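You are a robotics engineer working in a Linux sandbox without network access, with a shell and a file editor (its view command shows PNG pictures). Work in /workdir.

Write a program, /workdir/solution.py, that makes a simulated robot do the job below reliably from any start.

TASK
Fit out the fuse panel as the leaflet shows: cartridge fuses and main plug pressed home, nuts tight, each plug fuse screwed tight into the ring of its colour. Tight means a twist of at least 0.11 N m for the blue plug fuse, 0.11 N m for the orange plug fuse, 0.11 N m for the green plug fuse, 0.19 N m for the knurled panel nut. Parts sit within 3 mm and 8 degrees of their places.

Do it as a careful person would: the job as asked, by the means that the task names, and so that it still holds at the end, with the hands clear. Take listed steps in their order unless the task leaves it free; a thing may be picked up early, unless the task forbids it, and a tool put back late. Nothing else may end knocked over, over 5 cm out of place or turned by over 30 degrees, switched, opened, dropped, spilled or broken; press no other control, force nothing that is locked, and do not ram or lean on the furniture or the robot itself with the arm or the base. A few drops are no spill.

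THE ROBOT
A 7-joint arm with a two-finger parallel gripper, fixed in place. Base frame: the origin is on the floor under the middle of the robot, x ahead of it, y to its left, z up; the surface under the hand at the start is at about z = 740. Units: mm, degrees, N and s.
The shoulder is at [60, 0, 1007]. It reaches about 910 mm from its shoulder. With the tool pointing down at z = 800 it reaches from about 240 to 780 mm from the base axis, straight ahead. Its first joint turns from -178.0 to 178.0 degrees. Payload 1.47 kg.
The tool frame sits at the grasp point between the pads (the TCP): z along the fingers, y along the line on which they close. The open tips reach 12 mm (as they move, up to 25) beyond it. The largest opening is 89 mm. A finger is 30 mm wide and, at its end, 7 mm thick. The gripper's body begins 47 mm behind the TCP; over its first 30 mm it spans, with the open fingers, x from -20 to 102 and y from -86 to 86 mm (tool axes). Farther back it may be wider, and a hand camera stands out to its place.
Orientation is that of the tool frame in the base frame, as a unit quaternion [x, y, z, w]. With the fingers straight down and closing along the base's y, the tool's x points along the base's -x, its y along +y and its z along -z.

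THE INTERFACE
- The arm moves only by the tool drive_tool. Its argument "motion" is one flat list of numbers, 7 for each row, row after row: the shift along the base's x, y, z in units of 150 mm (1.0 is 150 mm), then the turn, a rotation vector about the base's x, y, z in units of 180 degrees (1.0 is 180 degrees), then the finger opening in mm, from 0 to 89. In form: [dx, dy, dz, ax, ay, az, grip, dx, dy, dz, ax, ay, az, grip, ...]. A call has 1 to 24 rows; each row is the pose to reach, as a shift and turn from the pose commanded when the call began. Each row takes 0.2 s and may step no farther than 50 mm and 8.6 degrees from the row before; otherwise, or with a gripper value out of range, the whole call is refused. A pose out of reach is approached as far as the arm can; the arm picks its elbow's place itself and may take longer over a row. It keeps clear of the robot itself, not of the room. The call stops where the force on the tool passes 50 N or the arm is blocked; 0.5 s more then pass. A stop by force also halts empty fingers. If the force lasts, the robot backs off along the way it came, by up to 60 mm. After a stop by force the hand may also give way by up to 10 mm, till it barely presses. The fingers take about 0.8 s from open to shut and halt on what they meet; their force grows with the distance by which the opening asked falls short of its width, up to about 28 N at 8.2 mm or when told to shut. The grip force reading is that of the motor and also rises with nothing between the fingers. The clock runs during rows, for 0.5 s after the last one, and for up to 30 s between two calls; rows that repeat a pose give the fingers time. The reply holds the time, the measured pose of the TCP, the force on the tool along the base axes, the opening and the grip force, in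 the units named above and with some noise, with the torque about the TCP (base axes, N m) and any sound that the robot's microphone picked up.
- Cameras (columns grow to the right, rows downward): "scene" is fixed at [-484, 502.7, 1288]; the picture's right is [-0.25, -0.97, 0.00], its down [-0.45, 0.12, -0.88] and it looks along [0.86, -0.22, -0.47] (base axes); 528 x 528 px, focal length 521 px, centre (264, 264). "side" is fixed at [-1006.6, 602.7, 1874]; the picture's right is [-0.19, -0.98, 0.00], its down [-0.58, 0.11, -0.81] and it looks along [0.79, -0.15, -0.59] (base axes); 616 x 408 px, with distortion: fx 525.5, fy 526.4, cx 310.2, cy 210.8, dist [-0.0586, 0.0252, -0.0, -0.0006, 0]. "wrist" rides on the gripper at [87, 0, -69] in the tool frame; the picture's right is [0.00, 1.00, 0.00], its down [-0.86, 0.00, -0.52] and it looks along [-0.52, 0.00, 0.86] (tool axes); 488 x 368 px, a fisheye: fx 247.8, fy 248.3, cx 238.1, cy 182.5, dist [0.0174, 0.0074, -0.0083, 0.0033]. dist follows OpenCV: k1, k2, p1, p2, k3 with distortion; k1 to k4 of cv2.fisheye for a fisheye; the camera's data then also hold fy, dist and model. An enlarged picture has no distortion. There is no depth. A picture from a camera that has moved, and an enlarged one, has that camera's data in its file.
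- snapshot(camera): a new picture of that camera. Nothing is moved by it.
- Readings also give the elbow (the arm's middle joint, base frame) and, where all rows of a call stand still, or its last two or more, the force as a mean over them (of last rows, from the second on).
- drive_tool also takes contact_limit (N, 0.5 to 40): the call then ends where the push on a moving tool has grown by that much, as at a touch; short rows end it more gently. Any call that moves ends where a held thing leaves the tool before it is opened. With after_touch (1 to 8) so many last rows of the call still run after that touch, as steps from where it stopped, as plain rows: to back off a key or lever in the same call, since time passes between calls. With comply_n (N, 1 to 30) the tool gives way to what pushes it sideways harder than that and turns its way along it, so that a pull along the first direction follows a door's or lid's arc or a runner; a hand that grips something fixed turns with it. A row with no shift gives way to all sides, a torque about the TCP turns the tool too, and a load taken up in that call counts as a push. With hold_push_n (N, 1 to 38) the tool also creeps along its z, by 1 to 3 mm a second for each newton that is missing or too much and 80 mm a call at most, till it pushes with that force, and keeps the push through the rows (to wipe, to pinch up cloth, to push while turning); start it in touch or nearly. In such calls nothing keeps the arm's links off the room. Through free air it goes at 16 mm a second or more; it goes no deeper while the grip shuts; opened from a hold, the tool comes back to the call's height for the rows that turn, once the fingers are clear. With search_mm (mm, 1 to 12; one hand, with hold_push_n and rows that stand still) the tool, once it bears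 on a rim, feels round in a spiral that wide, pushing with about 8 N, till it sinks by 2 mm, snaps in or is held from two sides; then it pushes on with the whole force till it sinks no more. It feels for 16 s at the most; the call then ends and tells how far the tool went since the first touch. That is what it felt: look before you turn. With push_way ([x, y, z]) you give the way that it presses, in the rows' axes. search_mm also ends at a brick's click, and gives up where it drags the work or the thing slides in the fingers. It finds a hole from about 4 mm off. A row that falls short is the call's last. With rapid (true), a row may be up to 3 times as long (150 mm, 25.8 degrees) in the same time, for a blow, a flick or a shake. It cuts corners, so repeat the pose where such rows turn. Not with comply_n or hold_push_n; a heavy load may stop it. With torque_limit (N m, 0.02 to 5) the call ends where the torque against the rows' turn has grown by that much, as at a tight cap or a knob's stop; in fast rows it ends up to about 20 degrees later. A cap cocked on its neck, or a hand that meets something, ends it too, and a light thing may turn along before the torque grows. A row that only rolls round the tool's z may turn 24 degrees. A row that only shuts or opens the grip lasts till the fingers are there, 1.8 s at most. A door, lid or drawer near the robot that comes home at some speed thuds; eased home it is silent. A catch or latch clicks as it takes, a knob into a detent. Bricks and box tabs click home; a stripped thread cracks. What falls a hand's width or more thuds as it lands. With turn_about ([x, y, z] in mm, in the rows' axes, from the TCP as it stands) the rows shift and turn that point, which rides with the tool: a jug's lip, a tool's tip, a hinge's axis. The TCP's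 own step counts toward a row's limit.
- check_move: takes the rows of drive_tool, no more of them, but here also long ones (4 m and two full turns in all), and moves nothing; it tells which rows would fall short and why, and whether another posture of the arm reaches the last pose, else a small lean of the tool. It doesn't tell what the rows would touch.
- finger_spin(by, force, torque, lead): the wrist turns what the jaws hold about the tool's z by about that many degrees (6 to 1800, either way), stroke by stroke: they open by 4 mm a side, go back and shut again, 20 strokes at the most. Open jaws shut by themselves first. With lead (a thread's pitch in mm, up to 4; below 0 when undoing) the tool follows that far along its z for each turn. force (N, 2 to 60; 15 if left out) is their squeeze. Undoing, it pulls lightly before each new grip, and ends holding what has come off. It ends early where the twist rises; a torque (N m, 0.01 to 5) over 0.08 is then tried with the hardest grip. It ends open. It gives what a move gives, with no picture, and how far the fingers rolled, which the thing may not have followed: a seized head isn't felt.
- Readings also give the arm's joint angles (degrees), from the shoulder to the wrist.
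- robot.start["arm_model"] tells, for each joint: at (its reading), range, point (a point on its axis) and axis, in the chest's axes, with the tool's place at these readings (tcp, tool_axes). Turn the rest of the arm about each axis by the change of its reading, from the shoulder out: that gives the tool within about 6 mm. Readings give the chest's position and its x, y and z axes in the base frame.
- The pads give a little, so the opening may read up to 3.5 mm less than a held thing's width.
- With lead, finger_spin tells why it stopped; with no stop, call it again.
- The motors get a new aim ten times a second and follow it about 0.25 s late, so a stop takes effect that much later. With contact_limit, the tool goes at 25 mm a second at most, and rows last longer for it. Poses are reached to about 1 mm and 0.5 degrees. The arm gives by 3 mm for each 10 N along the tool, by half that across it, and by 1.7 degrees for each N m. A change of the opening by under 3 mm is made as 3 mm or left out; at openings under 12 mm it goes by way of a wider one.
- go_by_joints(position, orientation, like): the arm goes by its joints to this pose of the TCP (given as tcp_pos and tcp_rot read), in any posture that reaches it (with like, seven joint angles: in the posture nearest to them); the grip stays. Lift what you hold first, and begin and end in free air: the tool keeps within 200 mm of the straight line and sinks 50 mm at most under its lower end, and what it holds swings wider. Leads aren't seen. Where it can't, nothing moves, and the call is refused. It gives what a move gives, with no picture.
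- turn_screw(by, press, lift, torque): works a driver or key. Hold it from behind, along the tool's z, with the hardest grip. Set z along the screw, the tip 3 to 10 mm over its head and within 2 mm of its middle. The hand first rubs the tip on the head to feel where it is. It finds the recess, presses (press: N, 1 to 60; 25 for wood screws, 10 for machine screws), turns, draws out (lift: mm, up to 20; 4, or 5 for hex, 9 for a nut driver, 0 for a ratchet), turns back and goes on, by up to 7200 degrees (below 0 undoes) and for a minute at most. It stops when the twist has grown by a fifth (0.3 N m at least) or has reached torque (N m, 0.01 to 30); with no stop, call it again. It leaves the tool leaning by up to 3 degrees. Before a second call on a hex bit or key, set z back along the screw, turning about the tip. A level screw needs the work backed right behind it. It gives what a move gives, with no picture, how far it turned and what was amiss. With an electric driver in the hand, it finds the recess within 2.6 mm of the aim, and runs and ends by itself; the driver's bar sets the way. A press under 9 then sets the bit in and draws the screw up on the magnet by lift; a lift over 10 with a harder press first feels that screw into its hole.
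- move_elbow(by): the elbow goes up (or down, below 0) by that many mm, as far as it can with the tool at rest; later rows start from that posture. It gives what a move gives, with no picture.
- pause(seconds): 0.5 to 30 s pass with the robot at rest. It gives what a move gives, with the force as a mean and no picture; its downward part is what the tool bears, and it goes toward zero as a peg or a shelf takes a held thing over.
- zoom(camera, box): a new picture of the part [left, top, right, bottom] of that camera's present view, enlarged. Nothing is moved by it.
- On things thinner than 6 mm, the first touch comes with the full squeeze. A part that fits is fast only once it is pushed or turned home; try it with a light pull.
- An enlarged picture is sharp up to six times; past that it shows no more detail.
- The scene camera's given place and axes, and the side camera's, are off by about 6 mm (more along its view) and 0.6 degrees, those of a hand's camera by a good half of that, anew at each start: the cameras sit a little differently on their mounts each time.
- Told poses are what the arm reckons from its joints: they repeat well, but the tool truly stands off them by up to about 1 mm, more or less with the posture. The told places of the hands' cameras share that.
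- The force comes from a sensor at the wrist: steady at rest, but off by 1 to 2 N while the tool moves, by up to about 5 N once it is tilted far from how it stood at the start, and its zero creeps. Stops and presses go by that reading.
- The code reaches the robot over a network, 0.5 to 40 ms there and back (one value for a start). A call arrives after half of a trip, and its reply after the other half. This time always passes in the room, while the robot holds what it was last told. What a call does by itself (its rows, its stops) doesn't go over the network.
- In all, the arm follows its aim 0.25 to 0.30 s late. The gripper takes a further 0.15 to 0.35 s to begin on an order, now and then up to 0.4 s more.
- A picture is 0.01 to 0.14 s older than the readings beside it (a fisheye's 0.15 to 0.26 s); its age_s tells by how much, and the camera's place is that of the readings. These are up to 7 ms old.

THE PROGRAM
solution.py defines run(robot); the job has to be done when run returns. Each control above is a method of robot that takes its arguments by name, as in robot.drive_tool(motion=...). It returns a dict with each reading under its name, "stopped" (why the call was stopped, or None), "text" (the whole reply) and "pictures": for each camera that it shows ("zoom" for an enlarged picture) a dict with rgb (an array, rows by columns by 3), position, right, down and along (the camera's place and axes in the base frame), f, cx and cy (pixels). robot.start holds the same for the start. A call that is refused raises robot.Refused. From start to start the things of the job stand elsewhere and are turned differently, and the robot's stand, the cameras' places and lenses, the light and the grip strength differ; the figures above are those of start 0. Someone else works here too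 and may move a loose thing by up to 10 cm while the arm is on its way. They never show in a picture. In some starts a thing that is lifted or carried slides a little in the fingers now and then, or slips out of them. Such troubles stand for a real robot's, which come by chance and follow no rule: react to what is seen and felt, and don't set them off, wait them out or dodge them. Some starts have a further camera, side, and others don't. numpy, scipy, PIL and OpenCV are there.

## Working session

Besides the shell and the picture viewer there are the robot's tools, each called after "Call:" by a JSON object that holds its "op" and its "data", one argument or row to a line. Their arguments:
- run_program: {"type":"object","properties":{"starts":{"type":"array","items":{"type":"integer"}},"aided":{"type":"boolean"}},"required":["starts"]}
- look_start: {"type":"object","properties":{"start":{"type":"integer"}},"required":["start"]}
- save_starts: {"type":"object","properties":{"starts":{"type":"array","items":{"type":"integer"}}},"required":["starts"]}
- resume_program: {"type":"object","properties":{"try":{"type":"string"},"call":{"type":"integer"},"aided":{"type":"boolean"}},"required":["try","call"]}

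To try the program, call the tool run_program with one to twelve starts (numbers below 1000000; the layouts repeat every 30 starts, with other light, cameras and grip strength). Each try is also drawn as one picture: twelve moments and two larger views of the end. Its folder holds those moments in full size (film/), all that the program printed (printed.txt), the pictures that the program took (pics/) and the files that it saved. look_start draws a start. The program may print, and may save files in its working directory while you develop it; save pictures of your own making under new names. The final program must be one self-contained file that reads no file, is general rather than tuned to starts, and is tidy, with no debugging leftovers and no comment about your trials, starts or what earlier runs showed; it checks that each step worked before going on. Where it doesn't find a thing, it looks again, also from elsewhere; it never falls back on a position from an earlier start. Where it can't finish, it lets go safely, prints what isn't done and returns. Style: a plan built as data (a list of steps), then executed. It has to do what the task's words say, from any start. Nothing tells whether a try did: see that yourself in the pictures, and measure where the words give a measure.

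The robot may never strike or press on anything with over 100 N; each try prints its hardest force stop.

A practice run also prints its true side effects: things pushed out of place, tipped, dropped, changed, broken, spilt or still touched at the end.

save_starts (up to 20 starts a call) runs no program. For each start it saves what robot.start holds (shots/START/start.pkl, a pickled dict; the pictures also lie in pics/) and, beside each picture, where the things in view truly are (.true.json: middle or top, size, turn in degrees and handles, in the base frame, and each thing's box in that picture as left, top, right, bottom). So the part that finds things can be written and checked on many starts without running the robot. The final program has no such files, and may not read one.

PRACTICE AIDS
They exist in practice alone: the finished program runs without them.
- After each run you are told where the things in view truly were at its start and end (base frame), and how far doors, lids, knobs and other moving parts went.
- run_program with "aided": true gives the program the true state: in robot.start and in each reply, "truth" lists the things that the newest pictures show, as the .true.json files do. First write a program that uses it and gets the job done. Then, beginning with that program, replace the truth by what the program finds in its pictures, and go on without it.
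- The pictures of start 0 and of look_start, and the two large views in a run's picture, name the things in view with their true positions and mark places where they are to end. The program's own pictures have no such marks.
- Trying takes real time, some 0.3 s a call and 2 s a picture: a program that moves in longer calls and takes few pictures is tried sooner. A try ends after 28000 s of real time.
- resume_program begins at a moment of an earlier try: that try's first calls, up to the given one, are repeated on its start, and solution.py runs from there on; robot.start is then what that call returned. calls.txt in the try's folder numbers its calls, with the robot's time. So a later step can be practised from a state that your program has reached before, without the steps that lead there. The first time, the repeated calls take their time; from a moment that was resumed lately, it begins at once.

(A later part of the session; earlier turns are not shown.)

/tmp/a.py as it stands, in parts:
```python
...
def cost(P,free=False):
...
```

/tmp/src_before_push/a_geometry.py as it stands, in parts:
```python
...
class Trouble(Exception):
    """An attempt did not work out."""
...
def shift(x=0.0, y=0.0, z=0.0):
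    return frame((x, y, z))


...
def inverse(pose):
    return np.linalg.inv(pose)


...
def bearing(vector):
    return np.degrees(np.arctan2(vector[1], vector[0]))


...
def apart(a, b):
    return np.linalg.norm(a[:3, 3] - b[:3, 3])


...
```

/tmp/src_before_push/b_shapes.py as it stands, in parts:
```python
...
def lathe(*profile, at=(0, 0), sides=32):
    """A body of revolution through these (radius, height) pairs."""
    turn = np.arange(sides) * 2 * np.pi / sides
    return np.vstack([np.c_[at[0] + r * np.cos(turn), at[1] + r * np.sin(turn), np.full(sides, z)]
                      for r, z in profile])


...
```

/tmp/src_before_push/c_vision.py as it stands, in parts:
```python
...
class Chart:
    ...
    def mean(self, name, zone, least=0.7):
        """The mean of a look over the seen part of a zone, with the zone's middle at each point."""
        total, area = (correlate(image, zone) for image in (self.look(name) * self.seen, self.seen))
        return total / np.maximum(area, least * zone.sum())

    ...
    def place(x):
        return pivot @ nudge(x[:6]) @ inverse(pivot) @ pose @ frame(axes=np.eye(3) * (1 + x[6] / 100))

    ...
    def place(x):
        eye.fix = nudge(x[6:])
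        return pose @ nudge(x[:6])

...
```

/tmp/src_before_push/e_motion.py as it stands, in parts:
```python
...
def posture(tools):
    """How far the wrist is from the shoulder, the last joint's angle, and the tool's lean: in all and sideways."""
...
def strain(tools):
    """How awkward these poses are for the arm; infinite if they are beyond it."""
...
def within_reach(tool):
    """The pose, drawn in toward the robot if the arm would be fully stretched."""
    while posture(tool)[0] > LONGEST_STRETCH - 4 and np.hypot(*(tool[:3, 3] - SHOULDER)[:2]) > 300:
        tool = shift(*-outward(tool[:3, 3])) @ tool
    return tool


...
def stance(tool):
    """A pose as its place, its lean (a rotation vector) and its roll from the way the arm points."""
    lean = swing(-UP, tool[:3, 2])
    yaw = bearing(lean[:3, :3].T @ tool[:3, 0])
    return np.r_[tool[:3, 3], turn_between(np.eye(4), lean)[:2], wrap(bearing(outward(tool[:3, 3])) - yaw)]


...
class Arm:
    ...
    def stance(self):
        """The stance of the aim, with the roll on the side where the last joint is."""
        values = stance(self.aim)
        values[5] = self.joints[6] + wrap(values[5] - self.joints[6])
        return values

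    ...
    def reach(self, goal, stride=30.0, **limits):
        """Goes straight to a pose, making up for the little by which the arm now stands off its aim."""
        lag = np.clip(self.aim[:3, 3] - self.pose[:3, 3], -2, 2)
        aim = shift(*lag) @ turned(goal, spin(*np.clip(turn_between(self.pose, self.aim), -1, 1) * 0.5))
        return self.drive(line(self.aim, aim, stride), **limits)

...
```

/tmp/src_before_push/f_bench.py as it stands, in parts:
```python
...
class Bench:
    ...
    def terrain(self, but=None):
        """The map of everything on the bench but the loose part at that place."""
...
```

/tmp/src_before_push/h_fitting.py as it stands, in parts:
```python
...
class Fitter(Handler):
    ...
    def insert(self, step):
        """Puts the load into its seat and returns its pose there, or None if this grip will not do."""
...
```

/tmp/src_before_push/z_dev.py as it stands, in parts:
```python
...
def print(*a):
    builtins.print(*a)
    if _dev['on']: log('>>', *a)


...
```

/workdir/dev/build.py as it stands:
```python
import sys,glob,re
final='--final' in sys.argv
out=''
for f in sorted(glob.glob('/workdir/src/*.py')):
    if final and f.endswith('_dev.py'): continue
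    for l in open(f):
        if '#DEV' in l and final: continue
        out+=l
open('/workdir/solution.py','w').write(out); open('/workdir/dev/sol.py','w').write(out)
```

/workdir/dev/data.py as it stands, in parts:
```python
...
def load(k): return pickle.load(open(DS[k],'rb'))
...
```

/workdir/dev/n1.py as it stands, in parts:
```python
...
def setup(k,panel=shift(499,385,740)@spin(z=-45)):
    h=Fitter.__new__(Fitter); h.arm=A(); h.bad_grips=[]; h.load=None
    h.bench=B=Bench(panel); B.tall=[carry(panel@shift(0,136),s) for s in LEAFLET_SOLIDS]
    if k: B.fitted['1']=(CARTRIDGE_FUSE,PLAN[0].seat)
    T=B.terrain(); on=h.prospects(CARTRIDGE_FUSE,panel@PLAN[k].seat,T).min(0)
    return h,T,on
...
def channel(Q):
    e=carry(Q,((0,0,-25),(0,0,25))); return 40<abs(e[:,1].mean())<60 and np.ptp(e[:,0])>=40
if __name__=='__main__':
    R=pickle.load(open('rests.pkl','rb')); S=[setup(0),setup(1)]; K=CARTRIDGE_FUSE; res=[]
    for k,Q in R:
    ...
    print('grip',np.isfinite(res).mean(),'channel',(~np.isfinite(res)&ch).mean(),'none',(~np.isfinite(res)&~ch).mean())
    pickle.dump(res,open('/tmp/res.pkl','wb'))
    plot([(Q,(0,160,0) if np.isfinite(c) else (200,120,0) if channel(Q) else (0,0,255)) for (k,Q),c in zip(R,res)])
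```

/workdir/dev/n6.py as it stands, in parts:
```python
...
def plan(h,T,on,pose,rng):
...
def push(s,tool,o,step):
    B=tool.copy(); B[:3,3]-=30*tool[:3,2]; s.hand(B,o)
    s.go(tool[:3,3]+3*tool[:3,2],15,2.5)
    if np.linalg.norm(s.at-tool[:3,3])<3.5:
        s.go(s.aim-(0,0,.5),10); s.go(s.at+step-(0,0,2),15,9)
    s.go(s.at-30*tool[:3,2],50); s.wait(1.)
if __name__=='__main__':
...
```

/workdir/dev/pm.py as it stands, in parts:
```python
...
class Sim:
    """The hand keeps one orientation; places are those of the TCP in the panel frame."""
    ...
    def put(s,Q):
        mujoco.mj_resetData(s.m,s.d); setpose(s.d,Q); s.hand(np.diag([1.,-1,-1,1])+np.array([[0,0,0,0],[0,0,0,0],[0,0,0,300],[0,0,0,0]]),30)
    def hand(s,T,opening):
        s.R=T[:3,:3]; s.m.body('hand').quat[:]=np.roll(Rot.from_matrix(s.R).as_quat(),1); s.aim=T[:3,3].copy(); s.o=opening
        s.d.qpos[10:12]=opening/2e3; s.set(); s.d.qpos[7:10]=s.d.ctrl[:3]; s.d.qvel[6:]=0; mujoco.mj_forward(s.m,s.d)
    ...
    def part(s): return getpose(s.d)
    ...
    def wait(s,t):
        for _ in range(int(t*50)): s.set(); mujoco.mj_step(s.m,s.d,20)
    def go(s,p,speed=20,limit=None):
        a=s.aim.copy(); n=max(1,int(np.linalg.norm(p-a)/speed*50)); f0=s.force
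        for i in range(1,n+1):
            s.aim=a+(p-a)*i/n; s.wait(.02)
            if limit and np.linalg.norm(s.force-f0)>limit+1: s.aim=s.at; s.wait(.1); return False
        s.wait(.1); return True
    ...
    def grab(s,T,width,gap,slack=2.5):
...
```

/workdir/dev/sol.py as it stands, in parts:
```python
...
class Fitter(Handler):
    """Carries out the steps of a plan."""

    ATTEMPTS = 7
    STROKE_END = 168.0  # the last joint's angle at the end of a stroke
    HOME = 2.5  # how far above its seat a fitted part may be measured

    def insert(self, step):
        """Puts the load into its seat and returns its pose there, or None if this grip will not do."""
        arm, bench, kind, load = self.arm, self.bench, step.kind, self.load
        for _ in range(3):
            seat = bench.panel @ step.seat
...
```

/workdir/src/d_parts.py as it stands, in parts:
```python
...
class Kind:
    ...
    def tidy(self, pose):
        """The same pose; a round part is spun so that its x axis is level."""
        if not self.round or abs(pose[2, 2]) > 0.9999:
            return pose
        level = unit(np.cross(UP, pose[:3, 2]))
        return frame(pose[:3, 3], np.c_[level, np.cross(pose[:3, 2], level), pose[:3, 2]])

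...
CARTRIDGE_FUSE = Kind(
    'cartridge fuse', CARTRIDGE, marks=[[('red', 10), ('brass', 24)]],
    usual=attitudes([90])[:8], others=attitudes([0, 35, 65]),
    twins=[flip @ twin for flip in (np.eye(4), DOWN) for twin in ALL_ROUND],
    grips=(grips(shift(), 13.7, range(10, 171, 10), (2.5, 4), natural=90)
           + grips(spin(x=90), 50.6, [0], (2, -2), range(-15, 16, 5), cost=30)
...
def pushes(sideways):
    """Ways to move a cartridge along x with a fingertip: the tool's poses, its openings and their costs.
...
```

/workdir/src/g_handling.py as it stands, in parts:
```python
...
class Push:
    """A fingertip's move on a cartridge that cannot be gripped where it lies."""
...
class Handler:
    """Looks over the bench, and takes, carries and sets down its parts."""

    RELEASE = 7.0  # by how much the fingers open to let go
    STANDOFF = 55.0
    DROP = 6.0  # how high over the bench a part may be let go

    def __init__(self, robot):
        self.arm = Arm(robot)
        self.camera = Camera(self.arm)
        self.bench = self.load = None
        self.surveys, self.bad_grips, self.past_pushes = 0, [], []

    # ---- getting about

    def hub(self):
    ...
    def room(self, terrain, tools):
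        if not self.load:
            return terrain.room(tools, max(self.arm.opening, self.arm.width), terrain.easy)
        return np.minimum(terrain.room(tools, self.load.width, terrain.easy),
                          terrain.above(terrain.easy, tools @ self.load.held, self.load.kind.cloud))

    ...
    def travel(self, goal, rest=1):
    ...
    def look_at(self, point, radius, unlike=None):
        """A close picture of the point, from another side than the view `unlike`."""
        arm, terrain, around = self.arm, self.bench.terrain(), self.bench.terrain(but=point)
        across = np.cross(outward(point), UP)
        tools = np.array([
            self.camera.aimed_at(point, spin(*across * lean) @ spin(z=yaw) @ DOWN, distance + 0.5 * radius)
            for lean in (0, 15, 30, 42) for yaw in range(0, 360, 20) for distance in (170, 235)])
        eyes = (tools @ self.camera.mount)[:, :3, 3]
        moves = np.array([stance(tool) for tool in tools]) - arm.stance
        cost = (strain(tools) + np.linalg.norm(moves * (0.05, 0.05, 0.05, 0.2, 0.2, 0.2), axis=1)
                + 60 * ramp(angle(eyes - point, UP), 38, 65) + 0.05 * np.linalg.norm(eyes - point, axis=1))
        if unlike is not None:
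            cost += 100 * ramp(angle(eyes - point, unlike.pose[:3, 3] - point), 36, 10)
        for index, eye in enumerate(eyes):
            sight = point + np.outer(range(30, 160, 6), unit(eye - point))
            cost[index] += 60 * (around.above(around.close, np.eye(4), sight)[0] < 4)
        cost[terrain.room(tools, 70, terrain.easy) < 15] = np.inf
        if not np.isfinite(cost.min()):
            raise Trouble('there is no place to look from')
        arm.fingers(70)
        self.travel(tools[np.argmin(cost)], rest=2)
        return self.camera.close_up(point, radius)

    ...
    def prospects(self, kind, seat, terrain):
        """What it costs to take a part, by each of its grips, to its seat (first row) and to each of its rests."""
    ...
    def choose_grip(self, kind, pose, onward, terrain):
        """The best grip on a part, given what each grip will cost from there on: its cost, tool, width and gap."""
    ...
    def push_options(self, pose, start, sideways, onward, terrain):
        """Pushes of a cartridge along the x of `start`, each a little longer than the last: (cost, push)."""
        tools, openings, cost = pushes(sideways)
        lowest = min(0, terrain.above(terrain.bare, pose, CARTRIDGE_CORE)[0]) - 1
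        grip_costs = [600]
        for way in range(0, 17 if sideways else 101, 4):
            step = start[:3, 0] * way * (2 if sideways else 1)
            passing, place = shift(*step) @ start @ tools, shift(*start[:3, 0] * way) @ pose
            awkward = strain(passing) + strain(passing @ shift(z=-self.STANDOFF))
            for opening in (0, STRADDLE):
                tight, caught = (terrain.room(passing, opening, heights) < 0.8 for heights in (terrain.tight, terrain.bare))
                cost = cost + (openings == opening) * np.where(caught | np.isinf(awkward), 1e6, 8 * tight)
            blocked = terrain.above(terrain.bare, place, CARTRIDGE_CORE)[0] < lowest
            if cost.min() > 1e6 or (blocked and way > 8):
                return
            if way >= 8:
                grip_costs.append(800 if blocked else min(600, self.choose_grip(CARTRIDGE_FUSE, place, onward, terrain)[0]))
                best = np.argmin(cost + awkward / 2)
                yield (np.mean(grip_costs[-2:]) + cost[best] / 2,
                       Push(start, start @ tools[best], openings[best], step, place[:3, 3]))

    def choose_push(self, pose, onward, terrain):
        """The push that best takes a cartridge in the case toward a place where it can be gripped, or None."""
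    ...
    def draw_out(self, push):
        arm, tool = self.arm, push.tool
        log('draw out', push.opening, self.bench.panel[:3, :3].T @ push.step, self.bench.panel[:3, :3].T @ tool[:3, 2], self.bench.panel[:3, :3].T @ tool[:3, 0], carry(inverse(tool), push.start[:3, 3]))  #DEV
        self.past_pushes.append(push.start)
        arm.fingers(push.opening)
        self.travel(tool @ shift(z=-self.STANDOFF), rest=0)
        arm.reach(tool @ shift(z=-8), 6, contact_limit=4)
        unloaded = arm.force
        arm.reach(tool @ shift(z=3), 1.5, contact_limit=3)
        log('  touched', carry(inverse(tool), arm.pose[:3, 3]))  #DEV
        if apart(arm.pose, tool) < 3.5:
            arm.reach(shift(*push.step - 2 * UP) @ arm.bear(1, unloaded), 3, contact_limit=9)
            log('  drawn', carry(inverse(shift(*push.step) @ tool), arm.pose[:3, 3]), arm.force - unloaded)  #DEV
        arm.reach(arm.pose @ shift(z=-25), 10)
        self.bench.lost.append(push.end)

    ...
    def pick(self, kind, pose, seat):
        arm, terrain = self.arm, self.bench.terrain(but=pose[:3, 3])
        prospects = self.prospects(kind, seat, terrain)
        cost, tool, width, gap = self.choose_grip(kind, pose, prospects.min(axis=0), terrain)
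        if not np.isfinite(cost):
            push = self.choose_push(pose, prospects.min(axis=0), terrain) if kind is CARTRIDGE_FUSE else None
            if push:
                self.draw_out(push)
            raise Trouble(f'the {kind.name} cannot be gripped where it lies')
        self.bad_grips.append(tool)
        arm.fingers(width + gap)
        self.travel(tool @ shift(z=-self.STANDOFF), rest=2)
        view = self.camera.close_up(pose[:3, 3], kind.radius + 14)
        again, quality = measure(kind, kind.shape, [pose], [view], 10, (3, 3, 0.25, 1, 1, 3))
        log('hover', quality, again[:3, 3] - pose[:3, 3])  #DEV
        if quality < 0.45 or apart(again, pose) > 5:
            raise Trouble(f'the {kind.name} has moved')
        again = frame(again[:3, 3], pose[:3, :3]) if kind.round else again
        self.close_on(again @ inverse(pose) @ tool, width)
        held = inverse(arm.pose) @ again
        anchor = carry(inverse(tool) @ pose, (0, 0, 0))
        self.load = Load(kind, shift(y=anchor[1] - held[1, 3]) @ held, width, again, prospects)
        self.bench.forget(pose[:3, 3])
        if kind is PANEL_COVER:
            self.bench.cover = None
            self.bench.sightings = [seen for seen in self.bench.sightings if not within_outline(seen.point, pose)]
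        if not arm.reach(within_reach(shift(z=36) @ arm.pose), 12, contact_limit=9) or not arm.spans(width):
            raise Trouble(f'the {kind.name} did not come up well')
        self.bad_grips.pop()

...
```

```bash
cd /workdir; sed -n 84,92p src/b_shapes.py; cat > /tmp/e2.py <<'EOF'
import sys; sys.path.insert(0,'/workdir/dev'); from ed import sub
sub('d',"STRADDLE = 36","CARTRIDGE_CORE = lathe(*[(5, along) for along in np.linspace(-23.5, 23.5, 13)], sides=8)\nSTRADDLE = 36")
EOF
python3 /tmp/e2.py; python3 dev/build.py
cat > dev/n7.py <<'EOF'
from n1 import *
import pm
from n6 import push
K=CARTRIDGE_FUSE
R=pickle.load(open('rests.pkl','rb')); res=pickle.load(open('/tmp/res.pkl','rb'))
bad=[(k,Q) for (k,Q),c in zip(R,res) if not np.isfinite(c) and channel(Q)==(sys.argv[2]=='c')]
S=[setup(0),setup(1)]; sims=[pm.Sim(0),pm.Sim(1)]; part=int(sys.argv[1])
for n,(k,Q) in list(enumerate(bad))[part::int(sys.argv[3])]:
    rng=np.random.default_rng(n); h,T,on=S[k]; P=h.bench.panel; s=sims[k]; s.put(Q); out=[]; h.bad_grips=[]; h.past_pushes=[]; t0=time.time()
    for attempt in range(8):
        pose=K.tidy(P@shift(*rng.normal(0,.5,3))@s.part)
        c,tool,w,g=h.choose_grip(K,pose,on,T); E=inverse(P)@shift(*rng.normal(0,.4,3))
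        if np.isfinite(c):
            h.bad_grips.append(tool); r=s.grab(E@tool,w,g); out.append('%s%.0f'%(r,c))
            if r=='ok': break
            s.wait(1)
        else:
            p=h.choose_push(pose,on,T)
            if p is None: out.append('none'); break
            h.past_pushes.append(p.start); st=P[:3,:3].T@p.step
            b=s.part; push(s,E@p.tool,p.opening,st); out.append('<%.0f,%.0f o%d moved %.0f>'%(*st[:2],p.opening,apart(b,s.part)))
    print(n,k,Q[:3,3].round(),'%.0f'%bearing(Q[:3,2]),*out,'%.0fs'%(time.time()-t0),flush=True)
EOF
cd dev; ls /tmp/res.pkl; (timeout 550 python3 n7.py 0 c 2 > /tmp/o0.txt 2>&1 &) ; timeout 550 python3 n7.py 1 c 2 > /tmp/o1.txt 2>&1; sleep 5; cat /tmp/o0.txt /tmp/o1.txt
```

```text
COVER = COVER_PLATE + COVER_HANDLE

CARTRIDGE = [
    ('brass', lathe((6.6, -25.3), (7, -24.7), (7, -13.3))),
    ('red', lathe((6.6, -13.3), (6.6, 13.3))),
    ('brass', lathe((7, 13.3), (7, 24.7), (6.6, 25.3))),
]
NUT = [
    ('dark', lathe((3.3, -7.3))),
/tmp/res.pkl
0 1 [-96. -52.  14.] -176 <36,-0 o36 moved 38> ok338 21s
2 1 [-123.  -50.   14.] -14 <60,0 o36 moved 41> <20,0 o36 moved 22> ok237 42s
4 1 [-123.  -50.   14.] -15 <60,0 o36 moved 29> <28,-0 o36 moved 30> ok226 42s
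6 1 [-109.  -49.   15.] 17 <48,0 o36 moved 0> <48,0 o36 moved 0> <48,0 o36 moved 0> <48,0 o36 moved 0> <48,0 o36 moved 0> <-8,0 o36 moved 0> <48,0 o36 moved 0> <48,0 o36 moved 0> 157s
8 0 [-105.   56.   14.] 1 <44,0 o36 moved 0> <44,0 o36 moved 0> <44,0 o36 moved 0> <44,0 o36 moved 0> <44,0 o36 moved 0> <-8,0 o36 moved 10> <52,-0 o36 moved 47> ok227 90s
10 1 [-123.  -51.   14.] 5 <64,0 o36 moved 58> ok107 21s
12 1 [-115.  -55.   14.] -0 <52,-0 o36 moved 46> ok235 23s
14 1 [-109.  -56.   14.] -0 <48,0 o36 moved 0> <48,0 o36 moved 0> <48,0 o36 moved 50> ok206 59s
16 1 [-107.  -43.   16.] 34 stuck309 ok331 2s
1 1 [-106.  -51.   14.] 11 <44,0 o36 moved 0> <44,0 o36 moved 0> <44,0 o36 moved 0> <44,0 o36 moved 0> <44,0 o36 moved 0> <44,0 o36 moved 45> ok103 124s
3 1 [-123.  -52.   14.] -11 <56,-0 o36 moved 51> ok237 22s
5 1 [-125.  -55.   26.] 3 ok237 1s
7 1 [-104.  -48.   17.] -161 width479 <40,-0 o36 moved 0> <40,-0 o36 moved 41> ok107 41s
9 0 [-95.  48.  14.] -178 <32,-0 o36 moved 33> ok203 15s
11 1 [-123.  -56.   14.] -1 <60,0 o36 moved 53> ok232 19s
13 1 [-96. -56.  14.] -180 <32,-0 o36 moved 34> ok211 24s
15 1 [-124.  -56.   14.] 0 <64,0 o36 moved 55> ok228 26s
17 1 [-123.  -52.   14.] 5 <60,0 o36 moved 54> ok170 21s
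19 1 [-112.  -52.   14.] 10 <52,-0 o36 moved 51> ok102 22s
21 1 [-96. -55.  14.] 178 <32,-0 o36 moved 34> ok226 23s
23 1 [-115.  -54.   14.] -0 <52,-0 o36 moved 48> ok221 22s
25 1 [-122.  -56.   14.] -0 <60,0 o36 moved 55> ok229 20s
27 1 [-123.  -56.   14.] 0 <60,0 o36 moved 54> ok227 22s
29 1 [-122.  -56.   14.] -1 <60,0 o36 moved 54> ok233 20s
31 1 [-120.  -55.   14.] 0 <60,0 o36 moved 52> ok224 19s
33 1 [-123.  -48.   14.] -0 <60,0 o36 moved 55> ok122 19s
```

```bash
cd /workdir/dev; cat > n8.py <<'EOF'
from n1 import *
import pm
K=CARTRIDGE_FUSE
R=pickle.load(open('rests.pkl','rb')); res=pickle.load(open('/tmp/res.pkl','rb'))
bad=[(k,Q) for (k,Q),c in zip(R,res) if not np.isfinite(c) and channel(Q)]
S=[setup(0),setup(1)]; sims=[pm.Sim(0),pm.Sim(1)]
for n in (8,14,6,1,11):
    k,Q=bad[n]; h,T,on=S[k]; P=h.bench.panel; s=sims[k]; s.put(Q); h.past_pushes=[]
    p=h.choose_push(K.tidy(P@Q),on,T); tool=inverse(P)@p.tool; step=P[:3,:3].T@p.step
    L=inverse(p.start)@p.tool; i=np.argmin(np.abs(pushes(False)[0]-L).sum((1,2)))
    print(n,Q[:3,3].round(1),'cost',pushes(False)[2][i],'z',tool[:3,2],'x',tool[:3,0],'at',tool[:3,3])
    B=tool.copy(); B[:3,3]-=30*tool[:3,2]; s.hand(B,p.opening)
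    s.go(tool[:3,3]+3*tool[:3,2],15,2.5); print('  touch',(s.at-tool[:3,3])@tool[:3,2],s.force,s.part[:3,3])
    s.go(s.aim-(0,0,.5),10); a=s.at; print('  ',s.force); r=s.go(s.at+step-(0,0,2),15,9); print('  drawn',r,s.at-a,s.force,s.part[:3,3])
    print('  ',[(s.m.geom_bodyid[c.geom1],s.m.geom_bodyid[c.geom2],(c.pos*1e3).round()) for c in s.d.contact if max(s.m.geom_bodyid[c.geom1],s.m.geom_bodyid[c.geom2])>2])
EOF
python3 n8.py; grep -h -A2 "draw out" ../runs/02*/log.txt | cut -c1-200
```

```text
8 [-105.2   55.8   13.8] cost 85.89285714285714 z [ 0.57  0.14 -0.81] x [-0.82  0.1  -0.56] at [-138.38   71.29   47.91]
  touch -22.848337591329905 [ 0.   -0.    0.03] [-105.22   55.74   13.84]
   [ 0.44 -0.    1.85]
  drawn True [43.98 -0.   -1.98] [ 0.05  0.   -0.02] [-105.22   55.56   13.84]
   []
14 [-108.8  -55.6   13.8] cost 87.14285714285714 z [ 0.57 -0.   -0.82] x [ 0.82 -0.    0.57] at [-139.51  -77.09   46.43]
  touch 0.5543256326600108 [-0.27  0.    0.94] [-108.13  -55.49   13.78]
   [-0.42  0.    1.77]
  drawn True [47.56 -0.   -1.15] [-0.76 -0.    2.61] [-59.1  -55.48  13.64]
   [(np.int32(1), np.int32(4), array([-84., -55.,  20.]))]
6 [-108.6  -49.3   15.3] cost 74.44444444444444 z [ 0.71 -0.   -0.71] x [0.71 0.   0.71] at [-142.61  -77.9    45.  ]
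  touch -23.086232510262448 [-0.01 -0.    0.01] [-108.64  -49.26   15.25]
   [-0.01  0.    1.5 ]
  drawn False [0.09 0.   0.1 ] [-0.   -0.   -0.01] [-108.64  -49.26   15.25]
   []
1 [-105.9  -51.5   13.8] cost 75.89285714285714 z [ 0.57 -0.   -0.82] x [ 0.82 -0.    0.57] at [-138.67  -77.54   44.73]
  touch -21.62291908422139 [0.   0.   0.01] [-105.94  -51.47   13.83]
   [0.46 0.   1.83]
  drawn True [43.98  0.   -1.98] [ 0.05 -0.   -0.03] [-105.93  -51.46   13.83]
   []
11 [-122.8  -55.6   13.8] cost 300.0 z [ 0. -0. -1.] x [1. 0. 0.] at [-129.78  -76.5    45.02]
  touch 0.20546879814158103 [-0.    0.    0.75] [-122.78  -55.36   13.81]
   [-0.    0.    1.95]
  drawn True [59.55  0.01 -0.21] [-1.69  0.05  5.2 ] [-69.52 -55.75  13.61]
   [(np.int32(1), np.int32(4), array([-85., -55.,  20.])), (np.int32(1), np.int32(4), array([-55., -56.,  20.])), (np.int32(1), np.int32(4), array([-85., -55.,  20.]))]
132/188 draw out 241.16 (array([ 38.12, -38.25,   0.  ]), (np.float64(559.3862323105803), np.float64(97.09492061828477), np.float64(0.0), np.float64(0.0)), array([-0.  , -5.  , 31.21]))
152/202   touched [-0.39 -0.27  1.01]
156/208   drawn [-1.78  0.21  1.31] [-2.1  1.3  3.7]
--
201/272 draw out 215.79 (array([ 16.95, -16.99,   0.  ]), (np.float64(556.6727636269654), np.float64(94.38099080916393), np.float64(0.0), np.float64(0.0)), array([-0.  , -3.  , 31.21]))
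222/286   touched [-0.53 -1.09  0.65]
225/290   drawn [-1.98 -1.33  0.75] [-1.6  1.4  3.4]
--
269/351 draw out 225.31 (array([ 14.83, -14.87,   0.  ]), (np.float64(556.3050505567923), np.float64(94.20993290348235), np.float64(0.0), np.float64(0.0)), array([ 0.  , -3.  , 31.21]))
290/365   touched [ 0.04 -0.37  0.15]
293/369   drawn [-0.46 -1.81  0.25] [-1.5  1.2  3.6]
--
336/430 draw out 220.24 (array([ 12.72, -12.74,   0.  ]), (np.float64(555.642058363318), np.float64(93.88599589027282), np.float64(0.0), np.float64(0.0)), array([-0.  , -3.  , 31.21]))
357/444   touched [ 0.56 -1.22 -0.14]
360/449   drawn [-0.4  -1.3  -0.14] [-1.2  1.6  3.5]
--
132/191 draw out 110.97 (array([ 36.07, -36.05,   0.  ]), (np.float64(411.39004861306364), np.float64(93.62796187084571), np.float64(0.0), np.float64(0.0)), array([ 0.  ,  6.  , 31.21]))
155/207   touched [0.82 0.12 0.45]
160/213   drawn [ 0.24 -0.36  1.55] [0.2 0.  0.5]
--
205/279 draw out 102.38 (array([ 38.2 , -38.16,   0.  ]), (np.float64(410.88716808244374), np.float64(93.53546843865337), np.float64(0.0), np.float64(0.0)), array([-0.  ,  6.  , 31.21]))
228/295   touched [-0.81 -0.86  0.98]
232/298   drawn [-0.43 -1.04  2.38] [-0.4  0.4  0. ]
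--
277/366 draw out 107.22 (array([ 33.92, -33.96,   0.  ]), (np.float64(410.77045264006875), np.float64(93.58778253328072), np.float64(0.0), np.float64(0.0)), array([-0.  ,  6.  , 31.21]))
300/381   touched [ 0.24 -0.26  0.88]
304/385   drawn [ 0.6  -1.28  2.38] [ 0.2  0.1 -0.2]
--
348/451 draw out 102.74 (array([ 38.2 , -38.16,   0.  ]), (np.float64(411.6870448406754), np.float64(93.52366466543353), np.float64(0.0), np.float64(0.0)), array([-0.  ,  7.  , 31.21]))
372/465   touched [-0.23 -0.66  0.61]
377/470   drawn [-0.07 -0.5   2.51] [ 0.1 -0.1 -0.3]
--
137/197 draw out inf (array([ 0., -0.,  0.]), (np.float64(461.0720230769197), np.float64(90.58723926046409), np.float64(0.0), np.float64(0.0)), array([ 0.  ,  3.  , 31.21]))
137/197 >> cartridge fuse 1: the cartridge fuse cannot be gripped where it lies
137/197 ===== cartridge fuse 1 2
--
189/266 draw out inf (array([ 0., -0.,  0.]), (np.float64(460.9318510567683), np.float64(90.55678863568511), np.float64(0.0), np.float64(0.0)), array([-0.  ,  3.  , 31.21]))
189/266 >> cartridge fuse 1: the cartridge fuse cannot be gripped where it lies
189/266 ===== cartridge fuse 1 3
--
240/335 draw out inf (array([ 0., -0.,  0.]), (np.float64(460.8970922855839), np.float64(90.54317961812544), np.float64(0.0), np.float64(0.0)), array([-0.  ,  3.  , 31.21]))
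240/335 >> cartridge fuse 1: the cartridge fuse cannot be gripped where it lies
240/335 ===== cartridge fuse 1 4
--
292/402 draw out inf (array([ 0., -0.,  0.]), (np.float64(460.99583147619427), np.float64(90.60000346521795), np.float64(0.0), np.float64(0.0)), array([ 0.  ,  3.  , 31.21]))
292/402 >> cartridge fuse 1: the cartridge fuse cannot be gripped where it lies
312/414 >> not done: cartridge fuse 1
--
133/173 draw out 328.50 [-106.02   54.01   14.38] [ 0.28  0.25 -0.93] [ 0.96 -0.07  0.27] [10.1  -3.   37.83]
153/185   touched [-0.05  0.4   0.52]
156/189   drawn [-1.5  -0.93  0.37] [-1.5  0.7  2.9]
--
202/248 draw out 382.11 [-63.04  55.2   15.07] [ 0.14  0.   -0.99] [-0.02  1.    0.  ] [-14.    17.78  34.62]
217/260   touched [ -0.24   0.08 -11.87]
218/261 >> cartridge fuse 1: the cartridge fuse cannot be gripped where it lies
--
261/320 draw out 369.51 [-61.41  54.8   13.87] [ 0.28  0.01 -0.96] [-0.96 -0.02 -0.28] [-8.1   6.   37.83]
280/333   touched [-0.16  0.72  0.1 ]
285/339   drawn [-0.09 -0.24  0.7 ] [-1.6  0.2  2.4]
--
326/395 draw out 325.66 [-59.54  55.82  14.08] [ 0.28  0.   -0.96] [-0.  1.  0.] [-6.   19.1  37.83]
342/404   touched [ -0.21   0.07 -13.99]
343/405 >> cartridge fuse 1: the cartridge fuse cannot be gripped where it lies
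--
135/174 draw out 208.08 [-68.96 -51.41  14.01] [ 0.27 -0.04 -0.96] [ 0.95 -0.14  0.28] [ 8.1   3.   37.83]
157/187   touched [ 0.15 -0.12  0.8 ]
162/193   drawn [-0.54 -0.3   2.37] [0.3 0.8 1.4]
--
206/255 draw out 179.74 [-62.66 -54.59  13.92] [ 0.14 -0.01 -0.99] [0.05 1.   0.  ] [ 8.   20.78 34.62]
225/268   touched [  0.48  -0.37 -13.29]
226/269 >> cartridge fuse 1: the cartridge fuse cannot be gripped where it lies
--
268/330 draw out 178.82 [-69.34 -54.73  14.1 ] [ 0.28 -0.01 -0.96] [0.05 1.   0.  ] [ 8.   17.6  37.83]
287/343   touched [  0.28  -0.16 -13.26]
288/344 >> cartridge fuse 1: the cartridge fuse cannot be gripped where it lies
--
328/401 draw out 171.04 [-68.99 -54.84  13.82] [ 0.28 -0.01 -0.96] [0.05 1.   0.  ] [ 8.   22.1  37.83]
346/412   touched [ -0.08  -0.53 -14.64]
348/413 >> cartridge fuse 1: the cartridge fuse cannot be gripped where it lies
--
135/178 draw out 897.85 [-19.03 -51.26  13.8 ] [ 0.  0. -1.] [-0.21  0.98  0.  ] [-8.   -1.5  31.21]
158/191   touched [ 0.37 -0.17 -0.08]
162/196   drawn [ 0.52 -0.6   0.22] [-1.5  1.1  3.9]
--
203/259 draw out 834.09 [-20.33 -50.79  14.14] [ 0.14  0.03 -0.99] [-0.19  0.98  0.  ] [-12.    19.28  34.62]
226/275   touched [ 0.25 -0.2   0.43]
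228/277   drawn [ 1.45 -1.26  0.48] [-1.7  1.4  3.7]
--
132/163 draw out 149.20 49.47 [ 0.42  0.   -0.91] [-0.91  0.   -0.42] [ 12.96 -21.5   30.57]
143/169   touched [-0.03  0.25  0.36]
149/175   drawn [ 0.4   0.38 -0.5 ] [-1.2  1.   3.6]
--
132/163 draw out 400.00 59.50 [ 0. -0. -1.] [1. 0. 0.] [-18.   -21.5   31.22]
143/169   touched [0.18 0.2  0.19]
149/174   drawn [0.16 0.06 2.59] [-0.2  0.3  0.3]
--
190/217 draw out 85.93 37.27 [ 0.57 -0.   -0.82] [ 0.82 -0.    0.57] [ -7.02 -21.5   29.96]
202/228   touched [ 0.27 -0.62  0.47]
206/233   drawn [-1.01 -1.5  -1.03] [-2.1  2.5  5.5]
--
136/168 draw out 77.89 -20.79 [-0.71  0.   -0.71] [-0.71  0.    0.71] [-7.95 21.5  29.17]
147/175   touched [0.12 1.02 0.65]
151/179   drawn [-1.2   1.9   0.18] [ 1.3 -1.   3.4]
--
193/226 draw out 77.91 -0.38 [-0.71  0.   -0.71] [-0.71  0.    0.71] [-7.95 21.5  29.17]
204/232   touched [0.47 0.53 0.27]
206/236   drawn [-2.72  0.32  0.62] [ 0.5 -0.6  2.4]
--
250/282 draw out 77.79 1.34 [ 0.71 -0.   -0.71] [ 0.71 -0.    0.71] [ -7.95 -21.5   29.17]
262/289   touched [-0.3  -0.51  0.44]
264/291   drawn [-1.74  0.06 -0.01] [-0.8  0.4  3.2]
--
303/335 draw out 77.91 -0.33 [-0.71  0.   -0.71] [-0.71  0.    0.71] [-7.95 21.5  29.17]
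316/342   touched [ 0.31 -0.41  0.12]
318/344   drawn [-1.9   0.59  0.46] [ 0.5 -0.4  2.2]
--
127/159 draw out 416.08 60.28 [ 0.    0.17 -0.98] [ 1. -0.  0.] [-18.    21.5   31.22]
138/166   touched [ 0.02 -0.95 -0.19]
145/172   drawn [-0.72  0.5   1.18] [-2.2 -0.2  2.8]
--
188/217 draw out 197.41 41.86 [ 0.28  0.17 -0.95] [-0.96  0.05 -0.27] [  4.93 -21.5   30.95]
199/225   touched [-0.25  0.1  -0.09]
203/229   drawn [ 0.6   0.05 -1.5 ] [-2.6  1.3  4.6]
--
134/169 draw out 80.89 -21.95 [-0.71  0.   -0.71] [-0.71  0.    0.71] [-7.95 21.5  29.17]
149/179   touched [ 0.58 -0.17  0.34]
152/183   drawn [-1.56  1.2   0.74] [ 1.3 -0.8  4. ]
--
183/225 draw out 400.00 60.15 [-0. -0. -1.] [ 1. -0.  0.] [-18.   -21.5   31.22]
194/231   touched [ 0.07 -0.23 -0.1 ]
201/237   drawn [-0.61  0.47  2.2 ] [-0.3 -0.2 -0.1]
--
243/281 draw out 185.35 55.40 [ 0.28  0.   -0.96] [-0.96  0.   -0.28] [13.93 21.5  30.95]
253/287   touched [0.15 1.17 1.02]
258/292   drawn [1.13 0.71 3.55] [-0.7  0.4 -0.1]
--
302/335 draw out 95.04 20.44 [ 0.57  0.   -0.82] [-0.82  0.   -0.57] [ 7.02 21.5  29.96]
313/342   touched [-0.39  0.61  0.59]
316/345   drawn [0.42 0.28 0.26] [-1.4  1.8  3.4]
--
137/170 draw out 80.44 -22.23 [-0.71  0.   -0.71] [-0.71  0.    0.71] [-7.95 21.5  29.17]
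148/177   touched [-0.15  0.49  0.29]
151/181   drawn [-1.26  0.9  -0.83] [ 1.3 -2.   4.2]
--
188/229 draw out 400.00 60.53 [-0. -0. -1.] [1. 0. 0.] [-18.   -21.5   31.22]
201/237   touched [-0.1  -0.56  1.15]
206/240   drawn [-0.81 -0.23  3.25] [ 0.   0.1 -0.2]
--
246/286 draw out 144.66 51.10 [ 0.42 -0.   -0.91] [0.91 0.   0.42] [-14.96 -21.5   30.57]
261/295   touched [-0.07 -1.03  0.74]
266/300   drawn [-0.94 -1.61  0.34] [-0.8  1.9  3.9]
```

```bash
cd /workdir; cat > /tmp/e3.py <<'EOF'
import sys; sys.path.insert(0,'/workdir/dev'); from ed import sub
sub('g',"strain(passing) + strain(passing @ shift(z=-self.STANDOFF))\n            for","strain(passing) + strain(shift(z=30) @ passing)\n            for",
"""        self.travel(tool @ shift(z=-self.STANDOFF), rest=0)
        arm.reach(tool @ shift(z=-8), 6, contact_limit=4)
        unloaded = arm.force
        arm.reach(tool @ shift(z=3), 1.5, contact_limit=3)
""","""        self.travel(within_reach(shift(z=45) @ tool), rest=0)
        arm.reach(shift(z=8) @ tool, 6, contact_limit=4)
        unloaded = arm.force
        arm.reach(shift(z=-3) @ tool, 1.5, contact_limit=3)
""",
"        arm.reach(arm.pose @ shift(z=-25), 10)\n        self.bench.lost.append(push.end)","        arm.reach(shift(z=25) @ arm.pose, 10)\n        self.bench.lost.append(push.end)")
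sub('/workdir/dev/n6.py',"B=tool.copy(); B[:3,3]-=30*tool[:3,2]; s.hand(B,o)\n    s.go(tool[:3,3]+3*tool[:3,2],15,2.5)","B=tool.copy(); B[2,3]+=30; s.hand(B,o)\n    s.go(tool[:3,3]-(0,0,3),15,2.5)","s.go(s.at-30*tool[:3,2],50); s.wait(1.)","s.go(s.at+(0,0,30),50); s.wait(1.)")
EOF
python3 /tmp/e3.py; python3 dev/build.py; cd dev; sed -i 's/^for n,(k,Q) in list(enumerate(bad))\[part::int(sys.argv\[3\])\]:/only=[int(a) for a in sys.argv[4:]]\nfor n,(k,Q) in [e for e in enumerate(bad) if not only or e[0] in only][part::int(sys.argv[3])]:/' n7.py;  (timeout 250 python3 n7.py 0 c 2 6 8 14 1 7 18 20 > /tmp/o0.txt 2>&1 &) ; timeout 250 python3 n7.py 1 c 2 6 8 14 1 7 18 20 > /tmp/o1.txt 2>&1; sleep 15; cat /tmp/o0.txt /tmp/o1.txt
```

```text
1 1 [-106.  -51.   14.] 11 <44,0 o36 moved 43> ok102 21s
7 1 [-104.  -48.   17.] -161 width479 <40,-0 o36 moved 39> ok103 21s
14 1 [-109.  -56.   14.] -0 <48,0 o36 moved 48> ok211 20s
20 1 [-123.  -49.   14.] -1 <60,0 o36 moved 54> ok172 19s
6 1 [-109.  -49.   15.] 17 <48,0 o36 moved 0> <48,0 o36 moved 46> ok104 39s
8 0 [-105.   56.   14.] 1 <44,0 o36 moved 41> ok223 14s
18 1 [-117.  -48.   15.] 19 <16,0 o36 moved 15> <40,0 o36 moved 41> ok101 24s
```

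```bash
cd /workdir/dev; (timeout 560 python3 n7.py 0 n 2 > /tmp/o0.txt 2>&1 &) ; timeout 560 python3 n7.py 1 n 2 > /tmp/o1.txt 2>&1; sleep 10; cat /tmp/o0.txt /tmp/o1.txt | cut -c1-230
```

```text
0 1 [-90. -27.  17.] 89 ok509 1s
2 1 [-138.  -34.   14.] -80 <-1,8 o36 moved 2> <1,-8 o36 moved 5> <-1,8 o36 moved 5> <1,-8 o36 moved 5> <-1,8 o36 moved 5> <1,-8 o36 moved 5> <-1,8 o36 moved 5> <1,-8 o36 moved 5> 5s
4 1 [-100.  -37.   19.] 34 ok276 1s
6 1 [-89. -28.  17.] 90 <0,20 o0 moved 15> ok275 4s
8 0 [-90.  26.  17.] -92 met425 ok525 1s
10 0 [-92.  37.  17.] 75 <-6,-23 o0 moved 22> ok96 5s
12 1 [-136.  -31.   22.] 74 <15,-4 o36 moved 9> <1,8 o36 moved 0> <-1,-8 o36 moved 6> <1,8 o36 moved 6> <-1,-8 o36 moved 6> <1,8 o36 moved 6> <-1,-8 o36 moved 6> <1,8 o36 moved 6> 6s
14 0 [-99.  32.  17.] -61 <6,-11 o0 moved 10> ok264 4s
16 0 [-116.   -0.   17.] -37 met549 <10,-7 o36 moved 10> ok458 5s
18 1 [-101.  -16.   20.] -35 met293 met267 ok325 2s
20 0 [-96.  33.  17.] -71 <5,-15 o0 moved 14> ok267 4s
22 0 [-131.   15.   30.] -60 ok243 1s
24 0 [-89.  28.  17.] -90 <0,-28 o0 moved 19> ok82 9s
26 1 [-91. -24.  17.] -81 ok293 1s
28 0 [-102.   15.   20.] 35 width264 ok319 1s
30 0 [-101.   26.   17.] -77 ok380 1s
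32 1 [-137.  -29.   26.] -71 ok485 0s
34 1 [-96. -29.  17.] 67 <6,15 o0 moved 15> <-15,6 o0 moved 0> <3,7 o0 moved 6> <-15,6 o0 moved 2> <-6,-15 o0 moved 15> <-3,-7 o0 moved 8> <-3,-7 o0 moved 7> <10,26 o0 moved 25> 38s
36 1 [-92. -30.  17.] 89 ok390 1s
38 1 [-92. -17.  20.] 41 ok297 1s
1 0 [-124.    7.   17.] -33 <17,-11 o0 moved 17> lost445 met535 met552 met679 met720 met699 met782 8s
3 1 [-105.  -40.   17.] 44 ok522 1s
5 1 [-94. -23.  17.] -73 <-5,15 o0 moved 15> met309 met345 met487 met539 met509 met558 met688 7s
7 1 [-91. -25.  17.] 98 ok293 1s
9 0 [-106.   10.   17.] -128 <5,6 o36 moved 7> <7,10 o36 moved 12> <-6,-10 o0 moved 11> <-4,-7 o0 moved 6> met553 <14,-7 o36 moved 7> ok423 18s
11 1 [-103.    9.   17.] -0 <8,-0 o36 moved 8> <-0,-32 o0 moved 15> ok306 7s
13 0 [-118.    1.   17.] -38 <6,-5 o0 moved 7> <-6,5 o0 moved 8> <-6,5 o0 moved 7> <13,-10 o0 moved 15> <10,13 o0 moved 4> ok296 16s
15 0 [-91.  30.  17.] 78 ok465 1s
17 1 [-91. -28.  17.] -76 <-5,19 o0 moved 6> ok305 4s
19 1 [-94.   8.  17.] -0 <-8,0 o36 moved 7> <-0,-32 o0 moved 15> ok327 7s
21 1 [-102.  -14.   20.] -34 stuck310 ok302 1s
23 0 [-91.  37.  17.] 59 <-8,-14 o0 moved 13> ok120 6s
25 0 [-94.  29.  17.] 63 <-5,-11 o0 moved 8> ok113 5s
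27 0 [-124.    7.   17.] -34 met511 <17,-11 o0 moved 17> met466 ok504 6s
29 1 [-135.  -30.   25.] -68 ok399 0s
31 0 [-94.  26.  17.] 82 ok315 1s
33 0 [-98.  35.  17.] 114 <7,-15 o0 moved 14> ok250 4s
35 1 [-136.  -29.   26.] -68 ok398 0s
37 1 [-101.  -16.   20.] -43 ok305 1s
39 1 [-100.  -36.   17.] 67 <11,26 o0 moved 25> <-15,6 o0 moved 7> ok401 10s
```

```bash
cd /workdir; cat > /tmp/e4.py <<'EOF'
import sys; sys.path.insert(0,'/workdir/dev'); from ed import sub
sub('g',"""        if not np.isfinite(cost):
            push = self.choose_push(pose, prospects.min(axis=0), terrain) if kind is CARTRIDGE_FUSE else None
            if push:
                self.draw_out(push)
            raise Trouble(f'the {kind.name} cannot be gripped where it lies')
""","""        doubtful = kind is CARTRIDGE_FUSE and cost > self.POOR_GRIP
        push = self.choose_push(pose, prospects.min(axis=0), terrain) if doubtful else None
        if push:
            self.draw_out(push)
        if push or np.isinf(cost):
            raise Trouble(f'the {kind.name} cannot be gripped where it lies')
""",
"    DROP = 6.0  # how high over the bench a part may be let go\n","    DROP = 6.0  # how high over the bench a part may be let go\n    POOR_GRIP = 560.0  # from this cost on, a cartridge had better be pushed to another place first\n",
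"""        grip_costs = [600]
""","""        ratings = [self.POOR_GRIP]
""",
"""                grip_costs.append(800 if blocked else min(600, self.choose_grip(CARTRIDGE_FUSE, place, onward, terrain)[0]))
                best = np.argmin(cost + awkward / 2)
                yield (np.mean(grip_costs[-2:]) + cost[best] / 2,
                       Push(start, start @ tools[best], openings[best], step, place[:3, 3]))
""","""                grip = np.inf if blocked else self.choose_grip(CARTRIDGE_FUSE, place, onward, terrain)[0]
                ratings.append(min(grip, self.POOR_GRIP))
                best = np.argmin(cost + awkward / 2)
                yield (np.mean(ratings[-2:]) + 100 * blocked + cost[best] / 2,
                       Push(start, start @ tools[best], openings[best], step, place[:3, 3]))
""",
"""                tight, caught = (terrain.room(passing, opening, heights) < 0.8 for heights in (terrain.tight, terrain.bare))
""","""                tight = terrain.room(passing, opening, terrain.tight) < 0.8
                caught = terrain.room(passing, opening, terrain.bare) < 0.8
""",
"""        self.past_pushes.append(push.start)
""","""        self.past_pushes.append(push.start)
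        self.bad_grips.clear()
""")
sub('h',"ATTEMPTS = 7","ATTEMPTS = 12",
"""            if not np.isfinite(cost.min()):
                return None
            self.travel(within_reach(shift(z=kind.entry + 24)""","""            if not np.isfinite(cost.min()):
                return None
            cost += 0.03 * np.abs(posture(tools)[1] - arm.stance[5])
            self.travel(within_reach(shift(z=kind.entry + 24)""")
sub('/workdir/dev/n7.py',"        if np.isfinite(c):\n","        p=h.choose_push(pose,on,T) if c>h.POOR_GRIP else None\n        if np.isfinite(c) and not p:\n","            p=h.choose_push(pose,on,T)\n","            h.bad_grips=[]\n","range(8)","range(11)")
EOF
python3 /tmp/e4.py; python3 dev/build.py; cd dev; (timeout 300 python3 n7.py 0 n 2 1 5 34 27 16 9 > /tmp/o0.txt 2>&1 &) ; timeout 300 python3 n7.py 1 n 2 1 5 34 27 16 9 > /tmp/o1.txt 2>&1; sleep 20; cat /tmp/o0.txt /tmp/o1.txt | cut -c1-260; awk '$0 ~ /14[0-9]\.|15[0-9]\./' ../runs/028_start32/calls.txt | head -20; head -3 ../runs/028_start32/calls.txt
```

```text
1 0 [-124.    7.   17.] -33 <17,-11 o0 moved 17> lost445 met535 met552 <-6,5 o0 moved 8> met503 met519 <6,-5 o0 moved 7> met443 met464 met538 13s
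9 0 [-106.   10.   17.] -128 <5,6 o36 moved 7> <7,10 o36 moved 12> <-6,-10 o0 moved 11> <-4,-7 o0 moved 6> met553 <14,-7 o36 moved 7> ok378 20s
27 0 [-124.    7.   17.] -34 met511 <17,-11 o0 moved 17> met466 stuck497 <-7,4 o0 moved 8> lost547 met519 met350 <10,-7 o0 moved 11> ok340 13s
5 1 [-94. -23.  17.] -73 <-5,15 o0 moved 15> met309 met345 met487 met539 met509 met558 <-2,8 o0 moved 2> ok295 10s
16 0 [-116.   -0.   17.] -37 met549 <-6,5 o0 moved 8> <13,-10 o0 moved 14> <7,-5 o0 moved 5> ok399 11s
34 1 [-96. -29.  17.] 67 <6,15 o0 moved 15> <-15,6 o0 moved 0> <3,7 o0 moved 6> <-15,6 o0 moved 2> <-6,-15 o0 moved 15> <-3,-7 o0 moved 8> <-3,-7 o0 moved 7> <10,26 o0 moved 25> <3,7 o0 moved 5> <-15,6 o0 moved 0> <-3,-7 o0 moved 7> 51s
81 140.6 s drive_tool
82 141.9 s drive_tool
83 142.9 s drive_tool
84 144.1 s drive_tool
85 146.4 s drive_tool
86 148.3 s drive_tool
87 152.2 s drive_tool
88 152.2 s snapshot
89 154.0 s drive_tool
90 154.0 s snapshot
91 155.9 s drive_tool
92 155.9 s snapshot
93 156.7 s move_elbow
94 158.6 s drive_tool
95 158.6 s snapshot
96 159.4 s move_elbow
1 8.1 s drive_tool
2 12.8 s drive_tool
3 14.2 s drive_tool
```

```bash
cd /workdir; cat > /tmp/e5.py <<'EOF'
import sys; sys.path.insert(0,'/workdir/dev'); from ed import sub
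sub('z',"    if 'attempts' in plan:","    if plan.get('resume'):\n        attempt = fitter.attempt; fitter.attempt = lambda step, again: attempt(step, True)\n    if 'attempts' in plan:")
EOF
python3 /tmp/e5.py; python3 dev/build.py; echo '{"*":{"resume":true,"only":["cartridge fuse 1","cartridge fuse 2"]}}' > dev/drops.json
```

```text
(no output)
```

Call:
{"op": "resume_program", "data": {
  "try": "028_start32",
  "call": 88
}}

```text
start 32: the program ran to its end; ended at 924 s after 466 calls; force stops 0; side effects: none; picture: runs/029_start32/film.png
truly, at the start (base frame, mm): panel cover middle [378.0, 267.0, 751.0], turned -38.0 degrees; cartridge fuse middle [248.0, 489.0, 761.0], turned -45.0 degrees; cartridge fuse middle [282.0, 523.0, 761.0], turned -45.0 degrees; knurled panel nut middle [189.0, 362.0, 747.0], turned 38.0 degrees; knurled panel nut middle [169.0, 566.0, 747.0], turned -173.0 degrees; blue plug fuse middle [701.0, 87.0, 758.0], turned -140.0 degrees; orange plug fuse middle [751.0, 128.0, 758.0], turned -14.0 degrees; green plug fuse middle [567.0, 78.0, 758.0], turned -114.0 degrees; blue plug fuse middle [712.0, 227.0, 758.0], turned -20.0 degrees; main plug middle [485.0, 610.0, 762.0], turned -119.0 degrees; fuse panel middle [499.0, 385.0, 763.0], turned -45.0 degrees; fuse parts board middle [269.0, 509.0, 752.0], turned -45.0 degrees
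truly, at the end (base frame, mm): panel cover middle [378.0, 267.0, 751.0], turned -38.0 degrees; cartridge fuse middle [319.0, 498.0, 755.0], turned 75.0 degrees; cartridge fuse middle [448.0, 472.0, 763.0], turned -45.0 degrees; knurled panel nut middle [189.0, 362.0, 747.0], turned 38.0 degrees; knurled panel nut middle [169.0, 566.0, 747.0], turned -173.0 degrees; blue plug fuse middle [701.0, 87.0, 758.0], turned -140.0 degrees; orange plug fuse middle [751.0, 128.0, 758.0], turned -14.0 degrees; green plug fuse middle [567.0, 78.0, 758.0], turned -114.0 degrees; blue plug fuse middle [712.0, 227.0, 758.0], turned -20.0 degrees; main plug middle [485.0, 610.0, 762.0], turned -119.0 degrees; fuse panel middle [499.0, 385.0, 763.0], turned -45.0 degrees; fuse parts board middle [270.0, 511.0, 752.0], turned -45.0 degrees; drilled fuse block middle [622.0, 156.0, 751.0], turned -45.0 degrees; fuse panel leaflet middle [741.0, 478.0, 873.0], turned -57.0 degrees
truly, parts that move: green mailer right inner wall turns from 90 (shut) to 0 (open) degrees: -0 at the start, -0 to -0 on the way, -0 at the end; green mailer right wall top turns from 90 (shut) to 0 (open) degrees: -0 at the start, -0 to -0 on the way, -0 at the end; green mailer right outer wall turns from 90 (shut) to 0 (open) degrees: -0 at the start, -0 to -0 on the way, -0 at the end; green mailer right back ear turns from 90 (shut) to 0 (open) degrees: 0 at the start, 0 to 0 on the way, 0 at the end; green mailer right front ear turns from 90 (shut) to 0 (open) degrees: -0 at the start, -0 to -0 on the way, -0 at the end; green mailer right lid wing turns from 90 (shut) to 0 (open) degrees: 0 at the start, 0 to 0 on the way, 0 at the end
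done: cartridge fuse 1
cartridge fuse 2: the fingers met something
cartridge fuse 2: the fingers met something
cartridge fuse 2: the fingers met something
cartridge fuse 2: the fingers met something
cartridge fuse 2: the fingers met something
cartridge fuse 2: the fingers met something
cartridge fuse 2: the cartridge fuse cannot be gripped where it lies
cartridge fuse 2: the fingers met something
cartridge fuse 2: the fingers met something
cartridge fuse 2: the fingers met something
cartridge fuse 2: the fingers met something
cartridge fuse 2: the fingers met something
not done: cartridge fuse 2
```

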